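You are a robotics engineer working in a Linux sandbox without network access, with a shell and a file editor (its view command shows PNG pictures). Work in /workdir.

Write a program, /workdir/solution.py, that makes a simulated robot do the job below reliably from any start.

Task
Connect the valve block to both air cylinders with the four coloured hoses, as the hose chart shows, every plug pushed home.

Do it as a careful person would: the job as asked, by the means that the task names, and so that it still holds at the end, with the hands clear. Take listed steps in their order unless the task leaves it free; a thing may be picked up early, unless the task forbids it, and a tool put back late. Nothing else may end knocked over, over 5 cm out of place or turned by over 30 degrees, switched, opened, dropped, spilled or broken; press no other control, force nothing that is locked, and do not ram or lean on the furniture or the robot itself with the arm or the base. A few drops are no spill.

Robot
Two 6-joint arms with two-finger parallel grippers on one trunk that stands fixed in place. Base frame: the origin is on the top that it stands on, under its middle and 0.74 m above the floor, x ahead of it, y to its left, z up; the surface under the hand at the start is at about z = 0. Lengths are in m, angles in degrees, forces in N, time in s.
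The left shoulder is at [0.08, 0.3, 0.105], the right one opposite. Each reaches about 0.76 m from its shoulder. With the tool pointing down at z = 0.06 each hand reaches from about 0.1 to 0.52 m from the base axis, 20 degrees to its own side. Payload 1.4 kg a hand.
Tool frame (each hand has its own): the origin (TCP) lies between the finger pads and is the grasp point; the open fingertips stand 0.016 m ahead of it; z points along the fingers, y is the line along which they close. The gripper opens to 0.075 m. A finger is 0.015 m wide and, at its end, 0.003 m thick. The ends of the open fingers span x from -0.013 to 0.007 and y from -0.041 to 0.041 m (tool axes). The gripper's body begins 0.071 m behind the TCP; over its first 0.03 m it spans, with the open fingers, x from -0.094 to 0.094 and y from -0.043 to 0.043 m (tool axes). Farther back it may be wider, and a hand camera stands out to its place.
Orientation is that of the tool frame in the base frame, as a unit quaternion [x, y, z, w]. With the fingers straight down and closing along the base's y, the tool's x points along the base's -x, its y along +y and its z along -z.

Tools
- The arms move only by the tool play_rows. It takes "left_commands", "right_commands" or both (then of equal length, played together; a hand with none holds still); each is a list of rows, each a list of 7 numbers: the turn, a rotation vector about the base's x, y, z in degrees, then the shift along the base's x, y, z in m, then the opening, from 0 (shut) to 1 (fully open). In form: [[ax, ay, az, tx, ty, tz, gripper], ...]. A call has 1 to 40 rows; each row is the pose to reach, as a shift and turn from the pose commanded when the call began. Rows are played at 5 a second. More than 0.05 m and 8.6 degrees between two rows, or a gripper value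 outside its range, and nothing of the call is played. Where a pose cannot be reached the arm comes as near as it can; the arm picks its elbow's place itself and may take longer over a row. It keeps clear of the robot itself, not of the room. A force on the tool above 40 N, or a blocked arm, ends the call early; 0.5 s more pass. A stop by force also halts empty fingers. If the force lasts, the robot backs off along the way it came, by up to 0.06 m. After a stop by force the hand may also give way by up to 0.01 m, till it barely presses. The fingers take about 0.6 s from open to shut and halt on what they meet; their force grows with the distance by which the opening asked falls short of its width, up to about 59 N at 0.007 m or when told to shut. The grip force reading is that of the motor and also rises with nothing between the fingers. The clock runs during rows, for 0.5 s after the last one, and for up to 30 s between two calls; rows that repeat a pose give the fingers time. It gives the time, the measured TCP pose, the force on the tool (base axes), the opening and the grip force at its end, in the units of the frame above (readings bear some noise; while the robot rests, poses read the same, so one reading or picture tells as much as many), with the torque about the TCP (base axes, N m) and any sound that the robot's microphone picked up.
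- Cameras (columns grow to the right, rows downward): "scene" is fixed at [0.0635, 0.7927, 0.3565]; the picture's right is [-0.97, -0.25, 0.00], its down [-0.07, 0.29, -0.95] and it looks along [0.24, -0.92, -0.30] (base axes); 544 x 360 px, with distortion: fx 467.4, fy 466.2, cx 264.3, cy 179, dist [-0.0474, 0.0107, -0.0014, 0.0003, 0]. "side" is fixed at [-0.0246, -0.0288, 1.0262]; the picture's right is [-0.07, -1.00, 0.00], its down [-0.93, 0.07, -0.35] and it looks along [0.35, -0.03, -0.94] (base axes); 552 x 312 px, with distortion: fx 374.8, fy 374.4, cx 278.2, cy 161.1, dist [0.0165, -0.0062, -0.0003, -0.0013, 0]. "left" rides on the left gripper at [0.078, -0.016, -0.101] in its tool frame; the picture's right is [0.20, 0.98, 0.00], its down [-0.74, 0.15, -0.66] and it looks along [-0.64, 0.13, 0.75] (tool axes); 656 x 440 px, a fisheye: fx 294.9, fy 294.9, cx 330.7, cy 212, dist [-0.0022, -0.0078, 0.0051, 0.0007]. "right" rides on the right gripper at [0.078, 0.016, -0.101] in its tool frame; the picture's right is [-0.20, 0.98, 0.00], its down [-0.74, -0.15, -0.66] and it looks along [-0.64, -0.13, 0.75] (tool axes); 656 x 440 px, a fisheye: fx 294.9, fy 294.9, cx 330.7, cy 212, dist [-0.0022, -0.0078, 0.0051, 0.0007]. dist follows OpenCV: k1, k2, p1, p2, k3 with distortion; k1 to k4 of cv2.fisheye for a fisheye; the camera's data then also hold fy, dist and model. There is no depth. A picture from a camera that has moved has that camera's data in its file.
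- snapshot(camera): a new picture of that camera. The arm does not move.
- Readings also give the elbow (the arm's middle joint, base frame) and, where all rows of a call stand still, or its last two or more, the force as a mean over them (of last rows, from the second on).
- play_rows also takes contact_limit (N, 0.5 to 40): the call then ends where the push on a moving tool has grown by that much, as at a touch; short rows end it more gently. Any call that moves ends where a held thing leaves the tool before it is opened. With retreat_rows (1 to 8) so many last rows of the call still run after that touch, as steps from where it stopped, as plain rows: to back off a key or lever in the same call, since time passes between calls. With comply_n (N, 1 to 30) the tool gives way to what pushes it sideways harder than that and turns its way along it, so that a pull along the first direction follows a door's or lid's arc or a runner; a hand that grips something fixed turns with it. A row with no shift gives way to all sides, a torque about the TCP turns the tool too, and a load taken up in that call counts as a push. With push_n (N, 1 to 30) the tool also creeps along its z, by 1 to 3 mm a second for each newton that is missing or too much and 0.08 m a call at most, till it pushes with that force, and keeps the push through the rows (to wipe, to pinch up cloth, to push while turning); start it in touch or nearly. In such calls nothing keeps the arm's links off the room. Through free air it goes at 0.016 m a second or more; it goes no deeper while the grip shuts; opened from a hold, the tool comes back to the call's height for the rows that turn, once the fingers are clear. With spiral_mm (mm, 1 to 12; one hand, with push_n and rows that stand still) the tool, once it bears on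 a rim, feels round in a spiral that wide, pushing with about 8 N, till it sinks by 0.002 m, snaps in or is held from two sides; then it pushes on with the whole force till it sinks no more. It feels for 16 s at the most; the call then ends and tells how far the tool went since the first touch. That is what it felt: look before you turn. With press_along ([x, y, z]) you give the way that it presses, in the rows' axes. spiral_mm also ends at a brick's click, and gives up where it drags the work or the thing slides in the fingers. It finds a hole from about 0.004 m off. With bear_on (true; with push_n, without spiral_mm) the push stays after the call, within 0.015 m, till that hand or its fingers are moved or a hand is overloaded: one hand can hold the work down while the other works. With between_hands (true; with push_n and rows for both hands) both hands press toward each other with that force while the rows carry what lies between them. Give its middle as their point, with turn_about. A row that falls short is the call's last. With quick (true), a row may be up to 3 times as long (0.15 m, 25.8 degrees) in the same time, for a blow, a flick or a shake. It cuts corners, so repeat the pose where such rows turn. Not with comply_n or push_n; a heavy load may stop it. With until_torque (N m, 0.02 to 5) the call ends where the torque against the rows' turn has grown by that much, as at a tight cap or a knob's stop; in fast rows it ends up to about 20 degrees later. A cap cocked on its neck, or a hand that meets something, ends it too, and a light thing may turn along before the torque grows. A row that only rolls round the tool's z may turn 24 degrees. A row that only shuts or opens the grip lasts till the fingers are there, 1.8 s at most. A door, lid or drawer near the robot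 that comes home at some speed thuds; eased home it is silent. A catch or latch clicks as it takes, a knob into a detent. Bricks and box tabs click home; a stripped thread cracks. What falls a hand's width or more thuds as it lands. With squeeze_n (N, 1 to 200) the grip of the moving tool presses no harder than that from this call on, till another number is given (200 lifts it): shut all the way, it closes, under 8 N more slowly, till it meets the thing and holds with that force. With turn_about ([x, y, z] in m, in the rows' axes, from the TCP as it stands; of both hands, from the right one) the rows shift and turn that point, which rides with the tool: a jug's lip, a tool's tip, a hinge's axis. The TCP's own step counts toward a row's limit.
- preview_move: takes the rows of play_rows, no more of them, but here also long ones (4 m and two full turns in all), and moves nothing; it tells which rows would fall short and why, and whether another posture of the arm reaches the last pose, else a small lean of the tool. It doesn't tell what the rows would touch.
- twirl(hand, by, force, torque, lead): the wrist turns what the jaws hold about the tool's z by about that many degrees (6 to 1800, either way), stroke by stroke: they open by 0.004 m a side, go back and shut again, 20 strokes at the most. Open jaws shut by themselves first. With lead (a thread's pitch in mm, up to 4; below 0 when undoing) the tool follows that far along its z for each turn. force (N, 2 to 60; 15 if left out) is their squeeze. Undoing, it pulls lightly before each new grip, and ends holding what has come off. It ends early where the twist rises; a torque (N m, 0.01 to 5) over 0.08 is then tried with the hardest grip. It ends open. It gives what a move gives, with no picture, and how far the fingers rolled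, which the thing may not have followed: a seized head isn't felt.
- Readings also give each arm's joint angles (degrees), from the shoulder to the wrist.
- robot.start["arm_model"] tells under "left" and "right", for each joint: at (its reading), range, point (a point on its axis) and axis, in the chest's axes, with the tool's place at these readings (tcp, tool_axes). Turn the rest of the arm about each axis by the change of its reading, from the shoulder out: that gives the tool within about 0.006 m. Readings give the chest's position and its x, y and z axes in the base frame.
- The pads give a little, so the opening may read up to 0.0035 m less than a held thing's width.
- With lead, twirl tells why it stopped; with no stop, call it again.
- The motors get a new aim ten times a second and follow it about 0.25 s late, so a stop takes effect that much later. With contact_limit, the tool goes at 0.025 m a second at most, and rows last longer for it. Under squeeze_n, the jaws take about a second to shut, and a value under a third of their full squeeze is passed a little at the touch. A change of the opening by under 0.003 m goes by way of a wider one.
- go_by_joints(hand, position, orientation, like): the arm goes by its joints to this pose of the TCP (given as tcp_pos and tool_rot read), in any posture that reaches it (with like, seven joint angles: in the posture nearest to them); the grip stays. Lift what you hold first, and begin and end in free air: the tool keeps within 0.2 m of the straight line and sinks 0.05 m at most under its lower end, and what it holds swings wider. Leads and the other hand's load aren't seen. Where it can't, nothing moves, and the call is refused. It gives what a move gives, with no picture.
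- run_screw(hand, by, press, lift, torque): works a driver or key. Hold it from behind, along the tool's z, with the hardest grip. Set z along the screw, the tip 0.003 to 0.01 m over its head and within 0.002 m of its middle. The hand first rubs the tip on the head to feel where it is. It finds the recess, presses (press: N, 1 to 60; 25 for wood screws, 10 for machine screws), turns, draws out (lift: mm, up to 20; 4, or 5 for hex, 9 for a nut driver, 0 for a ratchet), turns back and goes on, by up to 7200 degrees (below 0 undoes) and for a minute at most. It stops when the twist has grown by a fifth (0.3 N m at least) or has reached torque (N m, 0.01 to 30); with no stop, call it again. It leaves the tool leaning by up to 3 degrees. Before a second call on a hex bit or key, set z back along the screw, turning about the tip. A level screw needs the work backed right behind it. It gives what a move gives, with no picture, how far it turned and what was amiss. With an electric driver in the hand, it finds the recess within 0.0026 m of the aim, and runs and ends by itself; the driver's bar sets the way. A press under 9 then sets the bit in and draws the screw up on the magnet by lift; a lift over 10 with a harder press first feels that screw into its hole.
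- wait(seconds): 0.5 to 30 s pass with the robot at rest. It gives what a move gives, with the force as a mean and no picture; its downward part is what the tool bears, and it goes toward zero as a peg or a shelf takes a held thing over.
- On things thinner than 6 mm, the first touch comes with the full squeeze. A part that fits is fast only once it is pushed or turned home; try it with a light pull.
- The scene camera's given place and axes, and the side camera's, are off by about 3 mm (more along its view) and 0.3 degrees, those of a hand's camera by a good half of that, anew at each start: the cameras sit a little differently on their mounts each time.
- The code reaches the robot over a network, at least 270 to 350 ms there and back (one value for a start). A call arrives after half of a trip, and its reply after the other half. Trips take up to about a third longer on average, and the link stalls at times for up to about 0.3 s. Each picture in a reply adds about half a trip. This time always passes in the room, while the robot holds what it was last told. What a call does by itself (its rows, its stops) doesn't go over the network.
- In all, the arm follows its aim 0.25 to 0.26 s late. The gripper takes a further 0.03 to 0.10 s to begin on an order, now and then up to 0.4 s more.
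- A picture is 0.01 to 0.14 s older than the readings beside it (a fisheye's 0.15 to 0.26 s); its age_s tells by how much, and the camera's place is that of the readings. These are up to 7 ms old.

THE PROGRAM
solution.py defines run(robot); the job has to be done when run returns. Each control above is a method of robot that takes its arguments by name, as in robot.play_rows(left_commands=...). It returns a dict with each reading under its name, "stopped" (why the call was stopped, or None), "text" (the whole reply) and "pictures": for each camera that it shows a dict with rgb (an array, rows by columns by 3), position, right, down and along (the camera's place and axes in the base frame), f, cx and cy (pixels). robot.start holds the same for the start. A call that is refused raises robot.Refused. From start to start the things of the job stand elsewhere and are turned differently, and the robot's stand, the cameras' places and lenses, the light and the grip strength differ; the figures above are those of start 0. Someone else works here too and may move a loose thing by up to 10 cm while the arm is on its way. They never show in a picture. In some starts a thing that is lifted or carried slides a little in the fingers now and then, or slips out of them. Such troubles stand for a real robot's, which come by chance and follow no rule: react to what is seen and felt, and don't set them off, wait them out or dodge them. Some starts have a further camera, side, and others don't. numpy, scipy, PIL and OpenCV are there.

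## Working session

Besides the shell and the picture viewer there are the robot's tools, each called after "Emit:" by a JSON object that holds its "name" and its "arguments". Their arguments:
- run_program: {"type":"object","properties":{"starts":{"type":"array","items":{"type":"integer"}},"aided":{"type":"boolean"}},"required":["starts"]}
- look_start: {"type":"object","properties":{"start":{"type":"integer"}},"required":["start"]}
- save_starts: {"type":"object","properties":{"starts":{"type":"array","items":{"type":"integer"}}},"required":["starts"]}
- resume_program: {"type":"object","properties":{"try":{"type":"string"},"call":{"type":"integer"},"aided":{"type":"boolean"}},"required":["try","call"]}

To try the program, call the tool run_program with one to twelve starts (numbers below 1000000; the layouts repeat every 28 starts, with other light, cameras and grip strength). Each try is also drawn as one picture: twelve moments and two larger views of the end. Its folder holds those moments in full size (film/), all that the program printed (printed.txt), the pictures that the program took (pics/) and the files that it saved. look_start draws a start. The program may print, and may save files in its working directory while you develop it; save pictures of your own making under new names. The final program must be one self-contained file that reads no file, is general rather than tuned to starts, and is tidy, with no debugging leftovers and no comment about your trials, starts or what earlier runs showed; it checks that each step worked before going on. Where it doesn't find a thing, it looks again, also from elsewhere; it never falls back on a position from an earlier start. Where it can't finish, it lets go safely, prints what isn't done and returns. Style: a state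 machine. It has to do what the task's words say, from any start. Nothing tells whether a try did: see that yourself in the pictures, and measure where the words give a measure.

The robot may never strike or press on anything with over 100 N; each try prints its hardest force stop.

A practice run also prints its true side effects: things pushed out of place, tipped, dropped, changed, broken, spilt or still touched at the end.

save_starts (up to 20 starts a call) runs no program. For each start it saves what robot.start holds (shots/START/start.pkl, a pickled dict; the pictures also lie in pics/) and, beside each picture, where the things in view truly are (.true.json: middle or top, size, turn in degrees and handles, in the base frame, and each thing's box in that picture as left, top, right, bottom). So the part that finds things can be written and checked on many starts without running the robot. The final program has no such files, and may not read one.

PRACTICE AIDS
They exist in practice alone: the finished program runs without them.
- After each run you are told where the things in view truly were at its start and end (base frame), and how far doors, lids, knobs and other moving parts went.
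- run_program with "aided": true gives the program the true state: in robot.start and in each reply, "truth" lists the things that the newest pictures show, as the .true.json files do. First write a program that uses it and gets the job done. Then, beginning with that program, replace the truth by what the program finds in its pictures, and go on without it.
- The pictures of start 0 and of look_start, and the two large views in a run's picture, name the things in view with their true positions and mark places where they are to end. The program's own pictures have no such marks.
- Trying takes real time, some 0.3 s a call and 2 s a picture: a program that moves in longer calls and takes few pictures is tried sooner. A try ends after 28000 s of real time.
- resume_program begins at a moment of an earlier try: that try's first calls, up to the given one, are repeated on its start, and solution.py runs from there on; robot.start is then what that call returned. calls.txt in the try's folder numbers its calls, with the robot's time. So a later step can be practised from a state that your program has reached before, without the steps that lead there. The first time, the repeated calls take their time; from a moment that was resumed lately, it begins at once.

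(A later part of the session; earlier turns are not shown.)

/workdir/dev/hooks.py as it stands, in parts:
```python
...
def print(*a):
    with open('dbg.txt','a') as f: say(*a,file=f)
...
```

```bash
cd /workdir; cat > dev/lg.py <<'E'
# compact log: one line per errand, routine values left out
import sys,re
def show(run,full=False,lo=0,hi=999):
    lines=[]; cur=None; plugs=''
    for l in open(f'/workdir/runs/{run}/dbg.txt'):
        l=re.sub(r'\s+',' ',l.strip()).replace(', ',',').replace('mm','')
        if l.startswith('look'): continue
        if l.startswith('LOOK'):
            w=l.split()
            if int(w[3])>50 and float(w[4])>0.6: continue
            l='NOANCHOR %s %s %s'%(w[1],w[3],w[4])
        if l.startswith('PLUGS'): plugs=l; continue
        if l.startswith('DO'):
            cur=[re.sub(r' cpu.*| t \d+','',l[3:]).replace('call ','c').replace('look ','L').replace('.0,',',').replace('.0]',']')]; lines.append(cur)
            if full>1: cur[0]=plugs+'\n'+cur[0]
            continue
        if cur is None: cur=['start']; lines.append(cur)
        n=[float(x) for x in re.findall(r'-?\d+\.?\d*',l)]
        if not full:
            if l.startswith('hover (') or l.startswith('pull cam') or l.startswith('grip 13'): continue
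            if l.startswith('down') and max(map(abs,n))<2: continue
            if l.startswith('held ') and 'back' not in l and n[0]>0.55 and max(map(abs,n[1:4]))<3 and max(map(abs,n[4:]))<1.5: continue
            if l.startswith('first fit') and n[0]>0.55 and abs(n[1]-2.8)<3 and abs(n[4])<3: continue
            if l.startswith('probe (0 0.30)') and n[2]>9 and not any('probe' in c for c in cur): continue
            if l.startswith('push 14') and n[1]>16: continue
            if l.startswith('pull ') and n[0]>8.4: continue
            if l.startswith('port') and n[-4]>0.55 and abs(n[-3]-13.3)<1: continue
        if l.startswith('##'): l=l[:75]
        cur.append(l)
    print('==',run)
    for c in lines[lo:hi]: print('; '.join(c))
if __name__=='__main__':
    a=sys.argv[1:]; full=sum(x=='-f' for x in a); r=[x for x in a if ':' in x]; lo,hi=map(int,r[0].split(':')) if r else (0,999)
    for run in a:
        if 'start' in run: show(run.split('/')[-1],full,lo,hi)
E
python3 dev/lg.py 019_start1 019_start3;  python3 dev/lg.py 019_start2 0:12
```

```text
== 019_start1
right bla(-69,-29,-13|0.95) 20/4/0 -> C c14 L4
right bla(-55,44,29|0.56) 20/4/0 -> 4 c46 L13
left blu(-140,-28,-7|0.96) 20/4/0 -> A c72 L20; hover None
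right red(-153,-156,20|0.93) 20/4/0 -> ([-130,60],0) c75 L21
left red(-145,-178,-49|0.96) 20/4/0 -> 1 c94 L26
left red(-75,119,16|0.77) 20/4/0 -> B c126 L35
left blu(-115,-73,-24|0.81) 20/4/0 -> ([-180,190],0) c151 L42; grip 14.0
left blu(-152,-82,-49|0.78) 20/4/0 -> 2 c169 L47; down [-2.0,-1.1,0.8]
left blu(-184,180,77|0.99) 6/4/0 -> ([-90,200],0) c198 L56; NOANCHOR 58 44 0.85
left blu(-107,186,44|0.69) 20/4/0 -> A c217 L61; first fit 0.80 [1.5,0.5,9.6] -5.13; probe (0 0.30) [6.2,-0.1,1.4]; missed [3.2,-2.1,0.7]; probe (0 0.30) [11.5,2.7,0.1]
left yel(-126,144,6|0.79) 10/42/0 -> ([-90,-50],0) c250 L70; grip 1.7
right yel(-150,169,60|0.99) 20/4/0 -> 3 c268 L75; probe (0 0.30) [5.1,-2.7,1.8]; missed [1.5,0.4,0.7]; probe (0 0.30) [12.4,-2.8,0.4]; port 3 0.67 [14.6,-0.5,-0.1]
right yel(-87,-64,-14|0.82) 20/4/0 -> D c310 L86; NOANCHOR 88 45 0.74
== 019_start3
right bla(-61,-50,-13|0.89) 20/4/0 -> C c14 L4
right bla(-46,29,-1|0.77) 20/4/0 -> 4 c44 L13; first fit 0.96 [4.1,-0.7,11.8] -3.18; probe (0 0.30) [3.5,0.8,2.6]; missed [0.1,2.9,1.4]; probe (0 0.30) [3.8,-0.5,-0.1]; missed [0.1,2.0,-0.7]; probe (0 2) [3.5,-2.0,1.9]; missed [0.0,0.7,1.2]; probe (0 -1.50) [11.9,-2.1,0.0]; port 4 0.85 [12.2,0.1,-0.3]
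left blu(-100,113,-11|0.89) 20/4/0 -> A c99 L26; bad hold True
left blu(-111,4,-50|0.82) 20/4/0 -> 2 c121 L32; first fit 0.30 [4.0,-0.6,10.2] 1.85; held 0.29 [8.7,1.4,1.2,-0.4,2.2,0.4]; bad hold False
left blu(-158,22,-33|0.98) 20/4/0 -> 2 c142 L38; first fit 0.84 [3.0,1.9,11.5] -45.0; probe (0 0.30) [4.1,1.3,1.4]; missed [0.7,-1.5,0.7]; probe (0 0.30) [4.1,-0.4,2.8]; missed [0.1,-3.2,2.1]; probe (0 2) [3.7,1.2,3.1]; missed [-0.0,-1.3,2.8]; probe (0 -1.50) [12.4,2.8,-0.1]
left blu(-122,234,53|0.84) 20/4/0 -> A c198 L53; held 0.86 [5.0,0.7,0.7,0.2,-1.4,0.2]; probe (0 0.30) [5.6,0.3,1.5]; missed [3.0,-1.8,0.2]; probe (0 0.30) [11.5,1.9,0.3]
right red(-105,-205,24|0.82) 20/4/0 -> ([-140,0],0) c235 L62
left red(-135,0,23|0.83) 20/4/0 -> B c254 L67
left red(-158,-140,-86|0.77) 20/4/0 -> 1 c285 L76; probe (0 0.30) [5.0,1.7,1.7]; missed [1.6,-0.8,1.0]; probe (0 0.30) [12.0,2.7,-0.1]
left yel(-141,181,-18|0.96) 20/4/0 -> ([-120,-10],0) c321 L85; grip 14.0
left yel(-147,217,52|1.00) 20/4/0 -> ([-190,40],0) c339 L90
right yel(-132,-9,12|0.98) 20/4/0 -> D c357 L95
right yel(-171,9,87|0.95) 20/4/0 -> 3 c387 L104; probe (0 0.30) [4.7,-0.3,2.0]; missed [0.7,1.7,1.2]; probe (0 0.30) [4.1,-0.4,3.0]; missed [0.3,2.2,2.4]; probe (0 2) [4.1,-1.2,3.1]; missed [0.0,1.4,2.9]; probe (0 -1.50) [4.1,-0.2,1.2]; missed [0.0,2.3,0.8]; probe (2 0.50) [3.9,-0.9,2.0]; missed [-0.1,1.7,1.5]; probe (-2 0.50) [4.0,-5.1,4.2]; missed [-0.0,-2.5,4.0]; probe (0 4) [4.5,-0.4,6.8]; missed [0.0,2.4,6.3]; probe (0 -3.50) [3.9,-3.9,-3.2]; missed [-0.0,-1.3,-3.6]
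right yel(-133,-29,50|0.90) 20/4/0 -> 3 c486 L127; probe (0 0.30) [5.0,-1.3,3.3]; missed [1.9,0.8,2.3]; probe (0 0.30) [4.7,-2.1,2.0]; missed [0.6,0.5,1.3]; probe (0 2) [4.3,-0.2,6.4]; missed [0.3,2.6,5.2]; probe (0 -1.50) [12.5,-2.7,0.3]; port 3 0.58 [10.5,-0.1,-0.5]
== 019_start2
right bla(-106,-25,-10|0.75) 20/4/0 -> 4 c14 L4
right bla(-95,-136,-33|0.82) 20/4/0 -> C c43 L13; port C 0.87 [12.2,0.1,-0.4]
right blu(-78,54,11|0.78) 20/4/0 -> 2 c69 L20; probe (0 0.30) [3.6,1.5,1.5]; missed [0.1,3.0,0.9]; probe (0 0.30) [3.6,-1.4,1.1]; missed [0.2,0.0,1.1]; probe (0 2) [3.5,-1.8,2.9]; missed [-0.2,-0.3,3.0]; probe (0 -1.50) [11.6,-1.5,-0.8]
left blu(-88,137,30|0.72) 20/4/0 -> A c128 L35; port A 0.73 [12.2,0.3,-0.1]
right red(-173,-178,38|0.96) 20/4/0 -> ([-130,50],0) c154 L42; NOANCHOR 43 33 0.85; NOANCHOR 44 0 0.0; ## 165 348.2 None ["right hand out of reach,approached as far as the arm ca; held back [4.8,3.8,-51.9]; EXC lift Lost; ## 167 351.3 None ["right hand out of reach,approached as far as the arm ca; ## 168 352.6 None ["right hand out of reach,approached as far as the arm ca; NOANCHOR 45 0 0.0; ## 170 354.6 None ["right hand out of reach,approached as far as the arm ca; NOANCHOR 46 0 0.0; ## 172 356.8 None ["right hand out of reach,approached as far as the arm ca; EXC plan OutOfReach; ## 185 390.7 None ["right hand out of reach,approached as far as the arm ca; NOANCHOR 52 0 0.0; ## 187 392.7 None ["right hand out of reach,approached as far as the arm ca; NOANCHOR 53 0 0.0; ## 189 394.7 None ["right hand out of reach,approached as far as the arm ca; NOANCHOR 54 0 0.0; EXC plan OutOfReach; ## 191 396.7 None ["right hand out of reach,approached as far as the arm ca; ## 192 397.8 None ["right hand out of reach,approached as far as the arm ca; NOANCHOR 55 0 0.0; ## 194 399.8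 None ["right hand out of reach,approached as far as the arm ca; NOANCHOR 56 0 0.0; ## 196 401.8 None ["right hand out of reach,approached as far as the arm ca; EXC plan OutOfReach; ## 209 435.5 None ["right hand out of reach,approached as far as the arm ca; NOANCHOR 62 0 0.0; ## 211 437.6 None ["right hand out of reach,approached as far as the arm ca; NOANCHOR 63 0 0.0; ## 213 439.6 None ["right hand out of reach,approached as far as the arm ca; NOANCHOR 64 0 0.0; EXC plan OutOfReach; ## 215 441.6 None ["right hand out of reach,approached as far as the arm ca; ## 216 442.7 None ["right hand out of reach,approached as far as the arm ca; NOANCHOR 65 0 0.0; ## 218 444.9 None ["right hand out of reach,approached as far as the arm ca; NOANCHOR 66 0 0.0; ## 220 446.9 None ["right hand out of reach,approached as far as the arm ca; EXC plan OutOfReach; ## 233 479.9 None ["right hand out of reach,approached as far as the arm ca; NOANCHOR 72 0 0.0; ## 235 482.0 None ["right hand out of reach,approached as far as the arm ca; NOANCHOR 73 0 0.0; ## 237 484.0 None ["right hand out of reach,approached as far as the arm ca; NOANCHOR 74 0 0.0; EXC plan OutOfReach; ## 239 486.3 None ["right hand out of reach,approached as far as the arm ca; ## 240 487.4 None ["right hand out of reach,approached as far as the arm ca; NOANCHOR 75 0 0.0; ## 242 489.4 None ["right hand out of reach,approached as far as the arm ca; NOANCHOR 76 0 0.0; ## 244 491.4 None ["right hand out of reach,approached as far as the arm ca; EXC plan OutOfReach; ## 257 524.9 None ["right hand out of reach,approached as far as the arm ca; NOANCHOR 82 0 0.0; ## 259 526.9 None ["right hand out of reach,approached as far as the arm ca; NOANCHOR 83 0 0.0; ## 261 528.9 None ["right hand out of reach,approached as far as the arm ca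; NOANCHOR 84 0 0.0; EXC plan OutOfReach; ## 263 530.8 None ["right hand out of reach,approached as far as the arm ca; ## 264 532.0 None ["right hand out of reach,approached as far as the arm ca; NOANCHOR 85 0 0.0; ## 266 534.0 None ["right hand out of reach,approached as far as the arm ca; NOANCHOR 86 0 0.0; ## 268 536.0 None ["right hand out of reach,approached as far as the arm ca; EXC plan OutOfReach; ## 281 569.8 None ["right hand out of reach,approached as far as the arm ca; NOANCHOR 92 0 0.0; ## 283 571.7 None ["right hand out of reach,approached as far as the arm ca; NOANCHOR 93 0 0.0; ## 285 573.6 None ["right hand out of reach,approached as far as the arm ca; NOANCHOR 94 0 0.0; EXC plan OutOfReach; ## 287 575.6 None ["right hand out of reach,approached as far as the arm ca; ## 288 576.7 None ["right hand out of reach,approached as far as the arm ca; NOANCHOR 95 0 0.0; ## 290 578.7 None ["right hand out of reach,approached as far as the arm ca; NOANCHOR 96 0 0.0; ## 292 580.6 None ["right hand out of reach,approached as far as the arm ca; EXC plan OutOfReach; ## 305 613.7 None ["right hand out of reach,approached as far as the arm ca; NOANCHOR 102 0 0.0; ## 307 615.7 None ["right hand out of reach,approached as far as the arm ca; NOANCHOR 103 0 0.0; ## 309 617.8 None ["right hand out of reach,approached as far as the arm ca; NOANCHOR 104 0 0.0; EXC plan OutOfReach; ## 311 619.9 None ["right hand out of reach,approached as far as the arm ca; ## 312 621.2 None ["right hand out of reach,approached as far as the arm ca; NOANCHOR 105 0 0.0; ## 314 623.2 None ["right hand out of reach,approached as far as the arm ca; NOANCHOR 106 0 0.0; ## 316 625.3 None ["right hand out of reach,approached as far as the arm ca; EXC plan OutOfReach; ## 329 658.7 None ["right hand out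 of reach,approached as far as the arm ca; NOANCHOR 112 0 0.0; ## 331 660.6 None ["right hand out of reach,approached as far as the arm ca; NOANCHOR 113 0 0.0; ## 333 662.8 None ["right hand out of reach,approached as far as the arm ca; NOANCHOR 114 0 0.0; EXC plan OutOfReach; ## 335 664.7 None ["right hand out of reach,approached as far as the arm ca; ## 336 665.8 None ["right hand out of reach,approached as far as the arm ca; NOANCHOR 115 0 0.0; ## 338 667.9 None ["right hand out of reach,approached as far as the arm ca; NOANCHOR 116 0 0.0; ## 340 670.0 None ["right hand out of reach,approached as far as the arm ca; EXC plan OutOfReach; ## 353 703.5 None ["right hand out of reach,approached as far as the arm ca; NOANCHOR 122 0 0.0; ## 355 705.6 None ["right hand out of reach,approached as far as the arm ca; NOANCHOR 123 0 0.0; ## 357 707.5 None ["right hand out of reach,approached as far as the arm ca; NOANCHOR 124 0 0.0; EXC plan OutOfReach; ## 359 709.6 None ["right hand out of reach,approached as far as the arm ca; ## 360 710.7 None ["right hand out of reach,approached as far as the arm ca; NOANCHOR 125 0 0.0; ## 362 712.9 None ["right hand out of reach,approached as far as the arm ca; NOANCHOR 126 0 0.0; ## 364 714.9 None ["right hand out of reach,approached as far as the arm ca; EXC plan OutOfReach; ## 377 748.9 None ["right hand out of reach,approached as far as the arm ca; NOANCHOR 132 0 0.0; ## 379 751.0 None ["right hand out of reach,approached as far as the arm ca; NOANCHOR 133 0 0.0; ## 381 753.1 None ["right hand out of reach,approached as far as the arm ca; NOANCHOR 134 0 0.0; EXC plan OutOfReach; ## 383 755.2 None ["right hand out of reach,approached as far as the arm ca; ## 384 756.3 None ["right hand out of reach,approached as far as the arm ca; NOANCHOR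 135 0 0.0; ## 386 758.5 None ["right hand out of reach,approached as far as the arm ca; NOANCHOR 136 0 0.0; ## 388 760.5 None ["right hand out of reach,approached as far as the arm ca; EXC plan OutOfReach; ## 401 793.9 None ["right hand out of reach,approached as far as the arm ca; NOANCHOR 142 0 0.0; ## 403 796.1 None ["right hand out of reach,approached as far as the arm ca; NOANCHOR 143 0 0.0; ## 405 798.2 None ["right hand out of reach,approached as far as the arm ca; NOANCHOR 144 0 0.0; EXC plan OutOfReach; ## 407 800.3 None ["right hand out of reach,approached as far as the arm ca; ## 408 801.5 None ["right hand out of reach,approached as far as the arm ca; NOANCHOR 145 0 0.0; ## 410 803.5 None ["right hand out of reach,approached as far as the arm ca; NOANCHOR 146 0 0.0; ## 412 805.6 None ["right hand out of reach,approached as far as the arm ca; EXC plan OutOfReach; ## 425 838.9 None ["right hand out of reach,approached as far as the arm ca; NOANCHOR 152 0 0.0; ## 427 841.0 None ["right hand out of reach,approached as far as the arm ca; NOANCHOR 153 0 0.0; ## 429 843.2 None ["right hand out of reach,approached as far as the arm ca; NOANCHOR 154 0 0.0; EXC plan OutOfReach; ## 431 845.3 None ["right hand out of reach,approached as far as the arm ca; ## 432 846.4 None ["right hand out of reach,approached as far as the arm ca; NOANCHOR 155 0 0.0; ## 434 848.6 None ["right hand out of reach,approached as far as the arm ca; NOANCHOR 156 0 0.0; ## 436 850.7 None ["right hand out of reach,approached as far as the arm ca; EXC plan OutOfReach; ## 449 884.5 None ["right hand out of reach,approached as far as the arm ca; NOANCHOR 162 0 0.0; ## 451 886.6 None ["right hand out of reach,approached as far as the arm ca; NOANCHOR 163 0 0.0; ## 453 888.8 None ["right hand out of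 reach,approached as far as the arm ca; NOANCHOR 164 0 0.0; EXC plan OutOfReach; ## 455 891.0 None ["right hand out of reach,approached as far as the arm ca; ## 456 892.1 None ["right hand out of reach,approached as far as the arm ca; NOANCHOR 165 0 0.0; ## 458 894.2 None ["right hand out of reach,approached as far as the arm ca; NOANCHOR 166 0 0.0; ## 460 896.2 None ["right hand out of reach,approached as far as the arm ca; EXC plan OutOfReach; ## 473 930.0 None ["right hand out of reach,approached as far as the arm ca; NOANCHOR 172 0 0.0; ## 475 932.0 None ["right hand out of reach,approached as far as the arm ca; NOANCHOR 173 0 0.0; ## 477 934.1 None ["right hand out of reach,approached as far as the arm ca; NOANCHOR 174 0 0.0; EXC plan OutOfReach; ## 479 936.3 None ["right hand out of reach,approached as far as the arm ca; ## 480 937.5 None ["right hand out of reach,approached as far as the arm ca; NOANCHOR 175 0 0.0; ## 482 939.7 None ["right hand out of reach,approached as far as the arm ca; NOANCHOR 176 0 0.0; ## 484 941.8 None ["right hand out of reach,approached as far as the arm ca; EXC plan OutOfReach; ## 497 975.6 None ["right hand out of reach,approached as far as the arm ca; NOANCHOR 182 0 0.0; ## 499 977.8 None ["right hand out of reach,approached as far as the arm ca; NOANCHOR 183 0 0.0; ## 501 979.9 None ["right hand out of reach,approached as far as the arm ca; NOANCHOR 184 0 0.0; EXC plan OutOfReach; ## 503 982.2 None ["right hand out of reach,approached as far as the arm ca; ## 504 983.4 None ["right hand out of reach,approached as far as the arm ca; NOANCHOR 185 0 0.0; ## 506 985.4 None ["right hand out of reach,approached as far as the arm ca; NOANCHOR 186 0 0.0; ## 508 987.5 None ["right hand out of reach,approached as far as the arm ca; EXC plan OutOfReach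; ## 521 1021.0 None ["right hand out of reach,approached as far as the arm c; NOANCHOR 192 0 0.0; ## 523 1023.1 None ["right hand out of reach,approached as far as the arm c; NOANCHOR 193 0 0.0; ## 525 1025.0 None ["right hand out of reach,approached as far as the arm c; NOANCHOR 194 0 0.0; EXC plan OutOfReach; ## 527 1027.0 None ["right hand out of reach,approached as far as the arm c; ## 528 1028.2 None ["right hand out of reach,approached as far as the arm c; NOANCHOR 195 0 0.0; ## 530 1030.1 None ["right hand out of reach,approached as far as the arm c; NOANCHOR 196 0 0.0; ## 532 1032.2 None ["right hand out of reach,approached as far as the arm c; EXC plan OutOfReach; ## 545 1065.5 None ["right hand out of reach,approached as far as the arm c; NOANCHOR 202 0 0.0; ## 547 1067.5 None ["right hand out of reach,approached as far as the arm c; NOANCHOR 203 0 0.0; ## 549 1069.6 None ["right hand out of reach,approached as far as the arm c; NOANCHOR 204 0 0.0; EXC plan OutOfReach; ## 551 1071.7 None ["right hand out of reach,approached as far as the arm c; ## 552 1072.9 None ["right hand out of reach,approached as far as the arm c; NOANCHOR 205 0 0.0; ## 554 1075.0 None ["right hand out of reach,approached as far as the arm c; NOANCHOR 206 0 0.0; ## 556 1077.1 None ["right hand out of reach,approached as far as the arm c; EXC plan OutOfReach; ## 569 1110.8 None ["right hand out of reach,approached as far as the arm c; NOANCHOR 212 0 0.0; ## 571 1112.8 None ["right hand out of reach,approached as far as the arm c; NOANCHOR 213 0 0.0; ## 573 1114.8 None ["right hand out of reach,approached as far as the arm c; NOANCHOR 214 0 0.0; EXC plan OutOfReach; ## 575 1117.1 None ["right hand out of reach,approached as far as the arm c; ## 576 1118.2 None ["right hand out of reach,approached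 as far as the arm c; NOANCHOR 215 0 0.0; ## 578 1120.2 None ["right hand out of reach,approached as far as the arm c; NOANCHOR 216 0 0.0; ## 580 1122.3 None ["right hand out of reach,approached as far as the arm c; EXC plan OutOfReach; ## 593 1156.1 None ["right hand out of reach,approached as far as the arm c; NOANCHOR 222 0 0.0; ## 595 1158.2 None ["right hand out of reach,approached as far as the arm c; NOANCHOR 223 0 0.0; ## 597 1160.4 None ["right hand out of reach,approached as far as the arm c; NOANCHOR 224 0 0.0; EXC plan OutOfReach; ## 599 1162.5 None ["right hand out of reach,approached as far as the arm c; ## 600 1163.7 None ["right hand out of reach,approached as far as the arm c; NOANCHOR 225 0 0.0; ## 602 1165.7 None ["right hand out of reach,approached as far as the arm c; NOANCHOR 226 0 0.0; ## 604 1167.7 None ["right hand out of reach,approached as far as the arm c; EXC plan OutOfReach; ## 617 1201.5 None ["right hand out of reach,approached as far as the arm c; NOANCHOR 232 0 0.0; ## 619 1203.6 None ["right hand out of reach,approached as far as the arm c; NOANCHOR 233 0 0.0; ## 621 1205.6 None ["right hand out of reach,approached as far as the arm c; NOANCHOR 234 0 0.0; EXC plan OutOfReach; ## 623 1207.8 None ["right hand out of reach,approached as far as the arm c; ## 624 1209.0 None ["right hand out of reach,approached as far as the arm c; NOANCHOR 235 0 0.0; ## 626 1211.0 None ["right hand out of reach,approached as far as the arm c; NOANCHOR 236 0 0.0; ## 628 1213.0 None ["right hand out of reach,approached as far as the arm c; EXC plan OutOfReach; ## 641 1246.8 None ["right hand out of reach,approached as far as the arm c; NOANCHOR 242 0 0.0; ## 643 1248.9 None ["right hand out of reach,approached as far as the arm c; NOANCHOR 243 0 0.0; ## 645 1251.0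 None ["right hand out of reach,approached as far as the arm c; NOANCHOR 244 0 0.0; EXC plan OutOfReach; ## 647 1252.9 None ["right hand out of reach,approached as far as the arm c; ## 648 1254.0 None ["right hand out of reach,approached as far as the arm c
```

```bash
cd /workdir && ls && wc -l src/*.py dev/*.py && cat src/a_geom.py src/b_view.py
```

```text
dev
pics
runs
shots
solution.py
src
start0
   154 src/a_geom.py
   135 src/b_view.py
   147 src/c_plate.py
   226 src/d_plug.py
   213 src/e_arm.py
   228 src/f_plan.py
   358 src/g_job.py
    37 dev/arm.py
    33 dev/ba0.py
    31 dev/base.py
    31 dev/cam.py
    26 dev/col.py
     7 dev/crop.py
     5 dev/data.py
    27 dev/det.py
    10 dev/e1.py
    19 dev/fing.py
    25 dev/h1.py
    24 dev/h2.py
    68 dev/hooks.py
    12 dev/inh.py
    35 dev/kin.py
    16 dev/lay.py
    35 dev/lg.py
    14 dev/mkset.py
    14 dev/mont.py
    11 dev/offplan.py
    16 dev/ov.py
    99 dev/p1.py
    30 dev/sag.py
    20 dev/show.py
  1461 dev/sol.py
    12 dev/t1.py
    24 dev/t2.py
    26 dev/t3.py
    14 dev/t4.py
    26 dev/t5.py
    12 dev/top.py
    27 dev/tri.py
   134 dev/trk.py
     6 dev/v1.py
     8 dev/v2.py
    11 dev/v3.py
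    12 dev/v4.py
    13 dev/zoom.py
  3892 total
"""Connects the valve block to both air cylinders with four hoses, as the hose chart shows.

All task poses are in the plate's frame: the origin is on the table under the middle of the
row of port mouths, x points into the ports, y to the left, z up. The hand cameras see the
plate in nearly every picture, and a Kalman filter turns that into each arm's true pose.
"""
from dataclasses import dataclass
from enum import Enum, auto
from itertools import combinations, product

import cv2
import numpy as np
from scipy.spatial.transform import Rotation

X, Y, Z = np.eye(3)
DEG = np.pi / 180
SIDES = ("left", "right")

# The test plate.
PORT_Y = {"A": 0.225, "B": 0.145, "1": 0.054, "2": 0.018,
          "3": -0.018, "4": -0.054, "C": -0.145, "D": -0.225}
PORT_Z = 0.036
BORE_RADIUS = 0.00345
FACE_X, BACK_X = 0.0097, 0.054
FOOT_Z, TOP_Z = 0.0066, 0.0654

# The plugs: a coloured sleeve with a metal tip ahead and a nut behind. Hues are relative to grey.
SLEEVE_RADIUS, SLEEVE_HALF, TIP_END = 0.0075, 0.015, 0.027
HOME_DEPTH = TIP_END - SLEEVE_HALF
HUES = {"red": (0.91, -0.43, -0.48), "yellow": (0.44, 0.2, -0.64), "blue": (-0.32, -0.04, 0.36)}
COLOURS = (*HUES, "black")

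# The arms and grippers.
STIFFNESS = np.array([80.0, 80.0, 80.0, 10.0, 10.0, 10.0])
FULL_OPENING = 0.075
GRASP_OPENING = 0.023
FINGER = np.array([[8, 0, 17], [8, 3, 17], [-6, 0, 17], [-6, 3, 17], [8, 6, -18], [-19, 0, -1],
                   [-38, 0, -26], [8, 23, -50], [8, 24, -72], [-46, 0, -52], [8, 0, -72],
                   [-46, 0, -72]]) / 1000
BODY = np.array([[x, y, -0.071] for x in (-0.046, 0.012) for y in (-0.044, 0.044)])
CAMERA = np.array([[x, y, -0.085] for x in (0.05, 0.094) for y in (-0.033, 0.033)])


# ---------------------------------------------------------------- geometry

def turn(vector):
    return cv2.Rodrigues(np.asarray(vector, float))[0]


def turn_vector(matrix):
    return Rotation.from_matrix(matrix).as_rotvec()


def nearest_turn(matrix):
    left, _, right = np.linalg.svd(matrix)
    return left @ right


def unit(vector):
    return vector / (np.linalg.norm(vector, axis=-1, keepdims=True) + 1e-12)


def wrap(angle):
    return (angle + np.pi) % (2 * np.pi) - np.pi


def heading(yaw, pitch=0.0):
    """Unit vector with this yaw that rises by this pitch."""
    return np.array([np.cos(yaw) * np.cos(pitch), np.sin(yaw) * np.cos(pitch), np.sin(pitch)])


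def tool_turn(yaw, lean):
    """Fingers down, closing across the heading, their tips leaning forward along it."""
    return turn(Z * yaw) @ turn(-Y * lean) @ np.diag([-1.0, 1.0, -1.0])


class Pose:
    def __init__(self, R, p):
        self.R, self.p = R, np.asarray(p, float)

    def __matmul__(self, other):
        return Pose(self.R @ other.R, self.R @ other.p + self.p)

    def inverse(self):
        return Pose(self.R.T, -self.R.T @ self.p)

    def apply(self, points):
        return np.asarray(points) @ self.R.T + self.p

    def local(self, points):
        return (np.asarray(points) - self.p) @ self.R

    def moved(self, step):
        """This pose turned about its own origin by step[:3] and shifted by step[3:]."""
        return Pose(turn(step[:3]) @ self.R, self.p + step[3:])

    def shifted(self, shift):
        return Pose(self.R, self.p + shift)

    def at_height(self, z):
        return Pose(self.R, np.r_[self.p[:2], z])

    def step_from(self, other):
        return np.r_[turn_vector(self.R @ other.R.T), self.p - other.p]


IDENTITY = Pose(np.eye(3), np.zeros(3))


class Chain:
    """Kinematics of one arm in the base frame."""

    def __init__(self, start, side):
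        model = start["arm_model"][side]
        chest = Pose(np.array(start["chest axes"]).T, start["chest position"])
        self.used = [i for i, axis in enumerate(model["axis"]) if np.linalg.norm(axis) > 0.5]
        self.axes = unit(np.array(model["axis"])[self.used] @ chest.R.T)
        self.points = chest.apply(np.array(model["point"])[self.used])
        self.home = np.radians(model["at"])[self.used]
        self.range = np.radians(model["range"])[self.used]
        self.tool = chest @ Pose(nearest_turn(np.array(model["tool_axes"]).T), model["tcp"])

    def forward(self, q):
        """The tool's pose and its Jacobian (turn, then shift)."""
        link, axes, points = IDENTITY, [], []
        for axis, point, angle in zip(self.axes, self.points, q - self.home):
            axes.append(link.R @ axis)
            points.append(link.apply(point))
            R = turn(axis * angle)
            link = link @ Pose(R, point - R @ point)
        tool, axes = link @ self.tool, np.array(axes)
        return tool, np.vstack([axes.T, np.cross(axes, tool.p - np.array(points)).T])

    def solve(self, goal, seed):
        q = np.array(seed, float)
        for _ in range(30):
            tool, J = self.forward(q)
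            error = goal.step_from(tool)
            if np.abs(error).max() < 1e-5:
                return np.r_[q[:5], wrap(q[5])]
            step = np.linalg.solve(J.T @ J + 1e-6 * np.eye(6), J.T @ error)
            q += step * min(1.0, 0.4 / np.abs(step).max())
        return None

    def torques(self, q, force, point):
        """Joint torques that exert this force (base axes) at this point of the tool's frame."""
        tool, J = self.forward(q)
        return J.T @ np.r_[np.cross(tool.R @ point, force), force]

    def margin(self, q):
        """The least angle by which a joint is clear of its end."""
        if q is None:
            return -np.pi
        return min((q - self.range[:, 0]).min(), (self.range[:, 1] - q).min())


# ---------------------------------------------------------------- pictures

def camera_pose(picture):
    axes = np.array([picture["right"], picture["down"], picture["along"]]).T
    return Pose(nearest_turn(axes), picture["position"])


def sample(image, pixels):
    """Bilinear samples of an image at an array of pixels of any shape."""
    shape, count = pixels.shape[:-1], int(np.prod(pixels.shape[:-1]))
    grid = np.zeros((count // 1024 + 1, 1024, 2), np.float32)
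    grid.reshape(-1, 2)[:count] = pixels.reshape(-1, 2)
    values = cv2.remap(image, grid, None, cv2.INTER_LINEAR)
    return values.reshape((-1,) + image.shape[2:])[:count].reshape(shape + image.shape[2:])


def disc(radius):
    return cv2.getStructuringElement(cv2.MORPH_ELLIPSE, (2 * radius + 1, 2 * radius + 1))


class View:
    """One picture of a hand's fisheye camera, with the gripper masked out."""

    def __init__(self, picture, mount, opening):
        self.rgb = picture["rgb"].astype(np.float32)
        self.focal = np.array([picture["f"], picture.get("fy", picture["f"])], np.float32)
        self.centre = np.array([picture["cx"], picture["cy"]], np.float32)
        self.dist = [float(k) for k in picture["dist"]]
        self.size = np.array(self.rgb.shape[1::-1])
        self.mount, self.opening = mount, opening
        self.camera = None
        self.anchored = False
        self.fingers = self.finger_mask()
        self.free = (cv2.dilate(self.fingers | self.rim_mask(), disc(5)) == 0).astype(np.float32)
        self.gradients = {}

    def pixel(self, points):
        """Pixels of points in the camera's frame."""
        radius = np.hypot(points[..., 0], points[..., 1]) + 1e-9
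        angle = np.arctan2(radius, points[..., 2])
        scale = angle * self.stretch(angle) / radius
        return points[..., :2] * scale[..., None] * self.focal + self.centre

    def stretch(self, angle):
        k, square = self.dist, angle * angle
        return 1 + square * (k[0] + square * (k[1] + square * (k[2] + square * k[3])))

    def ray(self, pixels):
        flat = (np.asarray(pixels, float) - self.centre) / self.focal
        radius = np.linalg.norm(flat, axis=-1, keepdims=True) + 1e-9
        angle = radius
        for _ in range(4):
            angle = radius / self.stretch(angle)
        return np.concatenate([flat * np.sin(angle) / radius, np.cos(angle)], -1)

    def project(self, points, camera=None):
        return self.pixel((camera or self.camera).local(points))

    def slopes(self, points, camera):
        """How the pixels of points change as the points shift: shape (n, 2, 3)."""
        here = self.project(points, camera)
        return np.stack([self.project(points + 1e-5 * e, camera) - here for e in (X, Y, Z)], -1) / 1e-5

    def fill_hull(self, mask, points, camera):
        pixels = self.project(points, camera).round().astype(np.int32)
        cv2.fillConvexPoly(mask, cv2.convexHull(pixels), 1)

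    def finger_mask(self):
        mask = np.zeros(self.rgb.shape[:2], np.uint8)
        for sign in (-1, 1):
            self.fill_hull(mask, (FINGER + Y * (self.opening / 2 + 0.001)) * [1, sign, 1], self.mount)
        return mask

    def rim_mask(self):
        """The gripper's body and the black rim of the picture."""
        mask = np.zeros(self.rgb.shape[:2], np.uint8)
        body = [[x, y, z] for x in (-0.04, 0.012) for y in np.linspace(-0.044, 0.044, 5)
                for z in (-0.064, -0.11)]
        self.fill_hull(mask, np.array(body), self.mount)
        rows, columns = np.indices(mask.shape)
        mask[np.hypot(columns - self.centre[0], rows - self.centre[1]) > self.size[0] / 2 - 3] = 1
        mask[[0, -1]] = mask[:, [0, -1]] = 1
        return mask

    def is_free(self, pixels):
        return sample(self.free, pixels) > 0.5

    def gradient(self, blur, mix=(0.45, 0.45, 0.1)):
        """Brightness gradient as a share of the brightness around, so that shade doesn't matter."""
        if (blur, mix) not in self.gradients:
            grey = self.rgb @ np.float32(mix)
            smooth = cv2.GaussianBlur(grey, (0, 0), blur)
            level = 8 * (cv2.GaussianBlur(grey, (0, 0), blur + 3) + 12)
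            self.gradients[blur, mix] = np.dstack([cv2.Sobel(smooth, -1, 1, 0) / level,
                                                   cv2.Sobel(smooth, -1, 0, 1) / level])
        return self.gradients[blur, mix]

    def edges(self, points, along, bright, camera):
        """Pixels and dark-to-bright normals of edges, given the way along each and its bright side."""
        pixels = self.project(points, camera)
        normals = unit((self.project(points + 1e-4 * along, camera) - pixels)[:, ::-1] * [1, -1])
        bright = self.project(points + 1e-4 * bright, camera) - pixels
        return pixels, normals * np.sign((normals * bright).sum(1, keepdims=True))


def best_edges(strength, offsets, floor):
    """Per row of edge strengths along a normal: the offset of the best peak and its weight."""
    inner = strength[:, 1:-1]
    peak = (inner >= strength[:, :-2]) & (inner > strength[:, 2:]) & (inner > floor)
    score = peak * np.minimum(inner, 6 * floor) * np.exp(-0.72 * (offsets[1:-1] / offsets[-1]) ** 2)
    k, rows = score.argmax(1) + 1, np.arange(len(strength))
    before, top, after = strength[rows, k - 1], strength[rows, k], strength[rows, k + 1]
    fraction = 0.5 * (before - after) / np.minimum(before - 2 * top + after, -1e-9)
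    found = score.max(1) > 0
    offset = offsets[k] + fraction * (offsets[1] - offsets[0])
    return np.where(found, offset, 0), found * np.clip(top / (3 * floor), 0, 1)


def seek_edges(gradient, pixels, normals, reach, floor):
    offsets = np.arange(-reach, reach + 0.01, 0.5)
    line = pixels[:, None] + offsets[:, None] * normals[:, None]
    return best_edges((sample(gradient, line) * normals[:, None]).sum(-1), offsets, floor)


def robust_step(J, offset, weight, prior_info, prior_error, reach, noise):
    """The step that takes model edges onto found ones, with its information and residuals."""
    step = np.zeros(J.shape[1])
    for k in range(6):
        scale = max(0.7, 0.5 * reach * 0.75 ** k)
        w = weight / (1 + ((offset - J @ step) / scale) ** 2) ** 2 / noise ** 2
        info = (J.T * w) @ J + prior_info
        step = np.linalg.solve(info, (J.T * w) @ offset - prior_info @ prior_error)
    return step, info, offset - J @ step
```

```bash
cd /workdir && cat src/e_arm.py
```

```text
# ---------------------------------------------------------------- arms

class Calibration:
    """Kalman filter over the plate's place and each arm's joint and camera errors."""

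    PARTS = ("offset", "slack", "sag", "play", "mount")
    PLAY = np.array([0.08, 0.1, 0.12, 0.25, 0.2, 0.2]) * DEG

    def __init__(self):
        mean, spread = np.zeros((2, len(self.PARTS), 6))
        mean[1:3] = np.radians([[-0.08, 0, 0, 0, 0, 0], [0, -2, -1, -1.5, 0, 0]])
        spread[:3] = np.radians([[0.8, 0.6, 0.5, 3, 3, 3], [0.08] + [0.12] * 5, [0, 1.3, 1.5, 4, 4, 0]])
        spread[3:] = self.PLAY, [0.2 * DEG] * 3 + [0.0015] * 3
        self.state = np.r_[np.zeros(4), mean.ravel(), mean.ravel()]
        self.covariance = np.diag(np.r_[0.04, 0.04, 0.003, 6 * DEG, spread.ravel(), spread.ravel()] ** 2)

    def part(self, side, name):
        first = 4 + 6 * (len(self.PARTS) * SIDES.index(side) + self.PARTS.index(name))
        return slice(first, first + 6)

    def plate(self, state=None):
        state = self.state if state is None else state
        return Pose(turn(Z * state[3]), state[:3])

    def place_plate(self, pose):
        self.state[:4] = *pose.p[:2], 0.0, np.arctan2(pose.R[1, 0], pose.R[0, 0])

    def joint_error(self, arm, q, state=None):
        state = self.state if state is None else state
        offset, slack, sag, play = (state[self.part(arm.side, name)] for name in self.PARTS[:4])
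        return offset + slack * arm.way + sag * arm.chain.torques(q, Z, -0.12 * Z) + play

    def tool(self, arm, q, state=None):
        true_q = q + self.joint_error(arm, q, state)
        return self.plate(state).inverse() @ arm.chain.forward(true_q)[0]

    def mount(self, arm, state=None):
        state = self.state if state is None else state
        return arm.nominal_mount.moved(state[self.part(arm.side, "mount")])

    def predict(self, arm):
        """The camera's pose, its slopes against the state, and its covariance."""
        camera = self.tool(arm, arm.q) @ self.mount(arm)
        G = np.zeros((6, len(self.state)))
        for k in np.r_[:4, self.part(arm.side, "offset").start:self.part(arm.side, "mount").stop]:
            state = self.state.copy()
            state[k] += 1e-5
            G[:, k] = (self.tool(arm, arm.q, state) @ self.mount(arm, state)).step_from(camera) / 1e-5
        noise = np.diag([0.05 * DEG] * 3 + [0.0002] * 3) ** 2
        return camera, G, G @ self.covariance @ G.T + noise

    def correct(self, arm, fit):
        before = self.state.copy()
        for _ in range(2):
            camera, G, covariance = self.predict(arm)
            gain = self.covariance @ G.T @ np.linalg.inv(covariance)
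            self.state = before + gain @ (fit.camera.step_from(camera) + G @ (self.state - before))
        self.covariance -= gain @ (covariance - np.linalg.inv(fit.info)) @ gain.T

    def loosen(self, side, travel):
        """The play that the last picture showed fades as the joints move on."""
        play = self.part(side, "play")
        keep = np.ones(len(self.state))
        keep[play] = np.exp(-np.abs(travel) / (12 * DEG))
        self.state *= keep
        self.covariance *= np.outer(keep, keep)
        self.covariance[play, play] += np.diag((1 - keep[play] ** 2) * self.PLAY ** 2)


class Friction:
    """Per joint, the lead of the command over the joint: bias + band * way of the last motion."""

    def __init__(self):
        self.state = np.c_[np.zeros(6), [0.25, 0.75, 0.7, 0.7, 0.6, 0.4]] * DEG
        self.covariance = np.tile(np.diag([0.3 * DEG, 0.3 * DEG]) ** 2, (6, 1, 1))

    def lead(self, way):
        return self.state[:, 0] + self.state[:, 1] * way

    def learn(self, lead, way, moved):
        self.covariance += np.diag([0.05 * DEG, 0.02 * DEG]) ** 2
        for j in np.flatnonzero(moved & (np.abs(way) > 0.99)):
            h = np.array([1.0, way[j]])
            gain = self.covariance[j] @ h / (h @ self.covariance[j] @ h + (0.06 * DEG) ** 2)
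            self.state[j] += gain * (lead[j] - h @ self.state[j])
            self.covariance[j] -= np.outer(gain, h @ self.covariance[j])


class OutOfReach(Exception):
    pass


class Arm:
    def __init__(self, robot, side, calibration):
        self.robot, self.side, self.calibration = robot, side, calibration
        self.chain = Chain(robot.start, side)
        self.q = self.chain.home
        self.read(robot.start)
        self.nominal_mount = self.read_tool.inverse() @ camera_pose(robot.start["pictures"][side])
        self.command = self.read_tool
        self.aim = self.opening
        self.way = np.zeros(6)
        self.friction = Friction()

    def read(self, reply):
        turned = Rotation.from_quat(reply[self.side + "_tool_rot"]).as_matrix()
        self.read_tool = Pose(turned, reply[self.side + "_tcp_pos"])
        seed = np.radians(reply[self.side + "_joint angles"])[self.chain.used]
        q = self.chain.solve(self.read_tool, seed)
        self.q = seed if q is None else q
        self.opening = reply[self.side + "_gripper_width"]
        self.force = np.array(reply[self.side + "_ft_force"])
        self.reply = reply

    @property
    def tool(self):
        return self.calibration.tool(self, self.q)

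    @property
    def mount(self):
        return self.calibration.mount(self)

    def joints(self, tool, seed=None):
        """The joint readings that put the tool at this pose of the plate's frame, or None."""
        q = self.chain.solve(self.calibration.plate() @ tool, self.q if seed is None else seed)
        if q is None:
            return None
        return q - self.calibration.joint_error(self, q - self.calibration.joint_error(self, q))

    def reaches(self, *tools):
        return all(self.chain.margin(self.joints(tool, self.chain.home)) > 5 * DEG for tool in tools)

    def line(self, goal, speed, start=None, seed=None):
        """Joint readings, one a row, that ease the tool along a straight line at this top speed."""
        start = start or self.tool
        step = goal.step_from(start)
        length = max(np.linalg.norm(step[3:]), 0.2 * np.linalg.norm(step[:3]))
        count = int(np.ceil(1.5 * length / (0.2 * speed))) + 1
        path, q = [], self.q if seed is None else seed
        for share in np.arange(1, count + 1) / count:
            q = self.joints(start.moved(step * share ** 2 * (3 - 2 * share)), q)
            if self.chain.margin(q) < 2 * DEG:
                raise OutOfReach
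            path.append(q)
        return path

    def play(self, path, opening=None, push=None, rest=1, free=True, **options):
        """Takes the joints through these readings, leading each one by its friction."""
        if opening is not None:
            self.aim = opening
        before, last, poses = self.q, self.q, [self.command]
        for k, q in enumerate(path):
            self.way = np.clip(self.way + (q - last) / (0.03 * DEG), -1, 1)
            commanded = q + self.friction.lead(self.way) + (0 if push is None else push[k])
            step = self.chain.forward(commanded)[0].step_from(poses[-1])
            count = 1 + int(max(np.linalg.norm(step[:3]) / (8.4 * DEG), np.linalg.norm(step[3:]) / 0.049))
            poses += [poses[-1].moved(step * (n + 1) / count) for n in range(count)]
            last = q
        poses = poses[1:] + poses[-1:] * rest
        while poses:
            part, poses = poses[:40], poses[40:]
            steps = [pose.step_from(self.command) for pose in part]
            rows = [[*np.degrees(s[:3]).tolist(), *s[3:].tolist(), min(1.0, self.aim / FULL_OPENING)] for s in steps]
            self.read(self.robot.play_rows(**{self.side + "_commands": rows}, **options))
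            self.command = part[-1]
            if self.reply["stopped"]:
                self.command, free = self.read_tool, False
                break
        self.calibration.loosen(self.side, self.q - before)
        if path and free:
            self.friction.learn(commanded - self.q, self.way, np.abs(self.q - before) > 0.08 * DEG)

    def swing(self, goal, opening=None):
        """Goes to these joint readings through free air."""
        if self.chain.margin(goal) < 2 * DEG:
            raise OutOfReach
        there = self.chain.forward(goal)[0].step_from(self.read_tool)
        length = max(np.linalg.norm(there[3:]), 0.25 * np.abs(goal - self.q).max())
        count = int(length / 0.016) + 3
        shares = np.arange(1, count + 1) / count
        self.play([self.q + (goal - self.q) * s ** 2 * (3 - 2 * s) for s in shares], opening)

    def route(self, goals, speed):
        path, start = [], self.tool
        for goal in goals:
            path += self.line(goal, speed, start, path[-1] if path else None)
            start = goal
        return path

    def move(self, *goals, speed=0.1, **options):
        self.play(self.route(goals, speed), **options)

    def settle(self, goal, tolerance, tries=3):
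        """Steps toward a near pose until the tool is there to within a tolerance for each axis."""
        for _ in range(tries):
            if (np.abs(self.tool.p - goal.p) < tolerance).all():
                break
            self.move(goal, speed=0.03)

    def press(self, tool, point, way, forces, **options):
        """Aims at a pose while the soft joints are wound up to push with these forces, one a row."""
        q = self.joints(tool)
        lead = self.chain.torques(q, self.calibration.plate().R @ way, point) / STIFFNESS
        self.play([q] * len(forces), push=[lead * force for force in forces], free=False, comply_n=30, **options)

    def grip(self, opening):
        self.play([], opening, rest=4)

    def snapshot(self):
        picture = self.robot.snapshot(camera=self.side)["pictures"][self.side]
        return View(picture, self.mount, self.opening)
```

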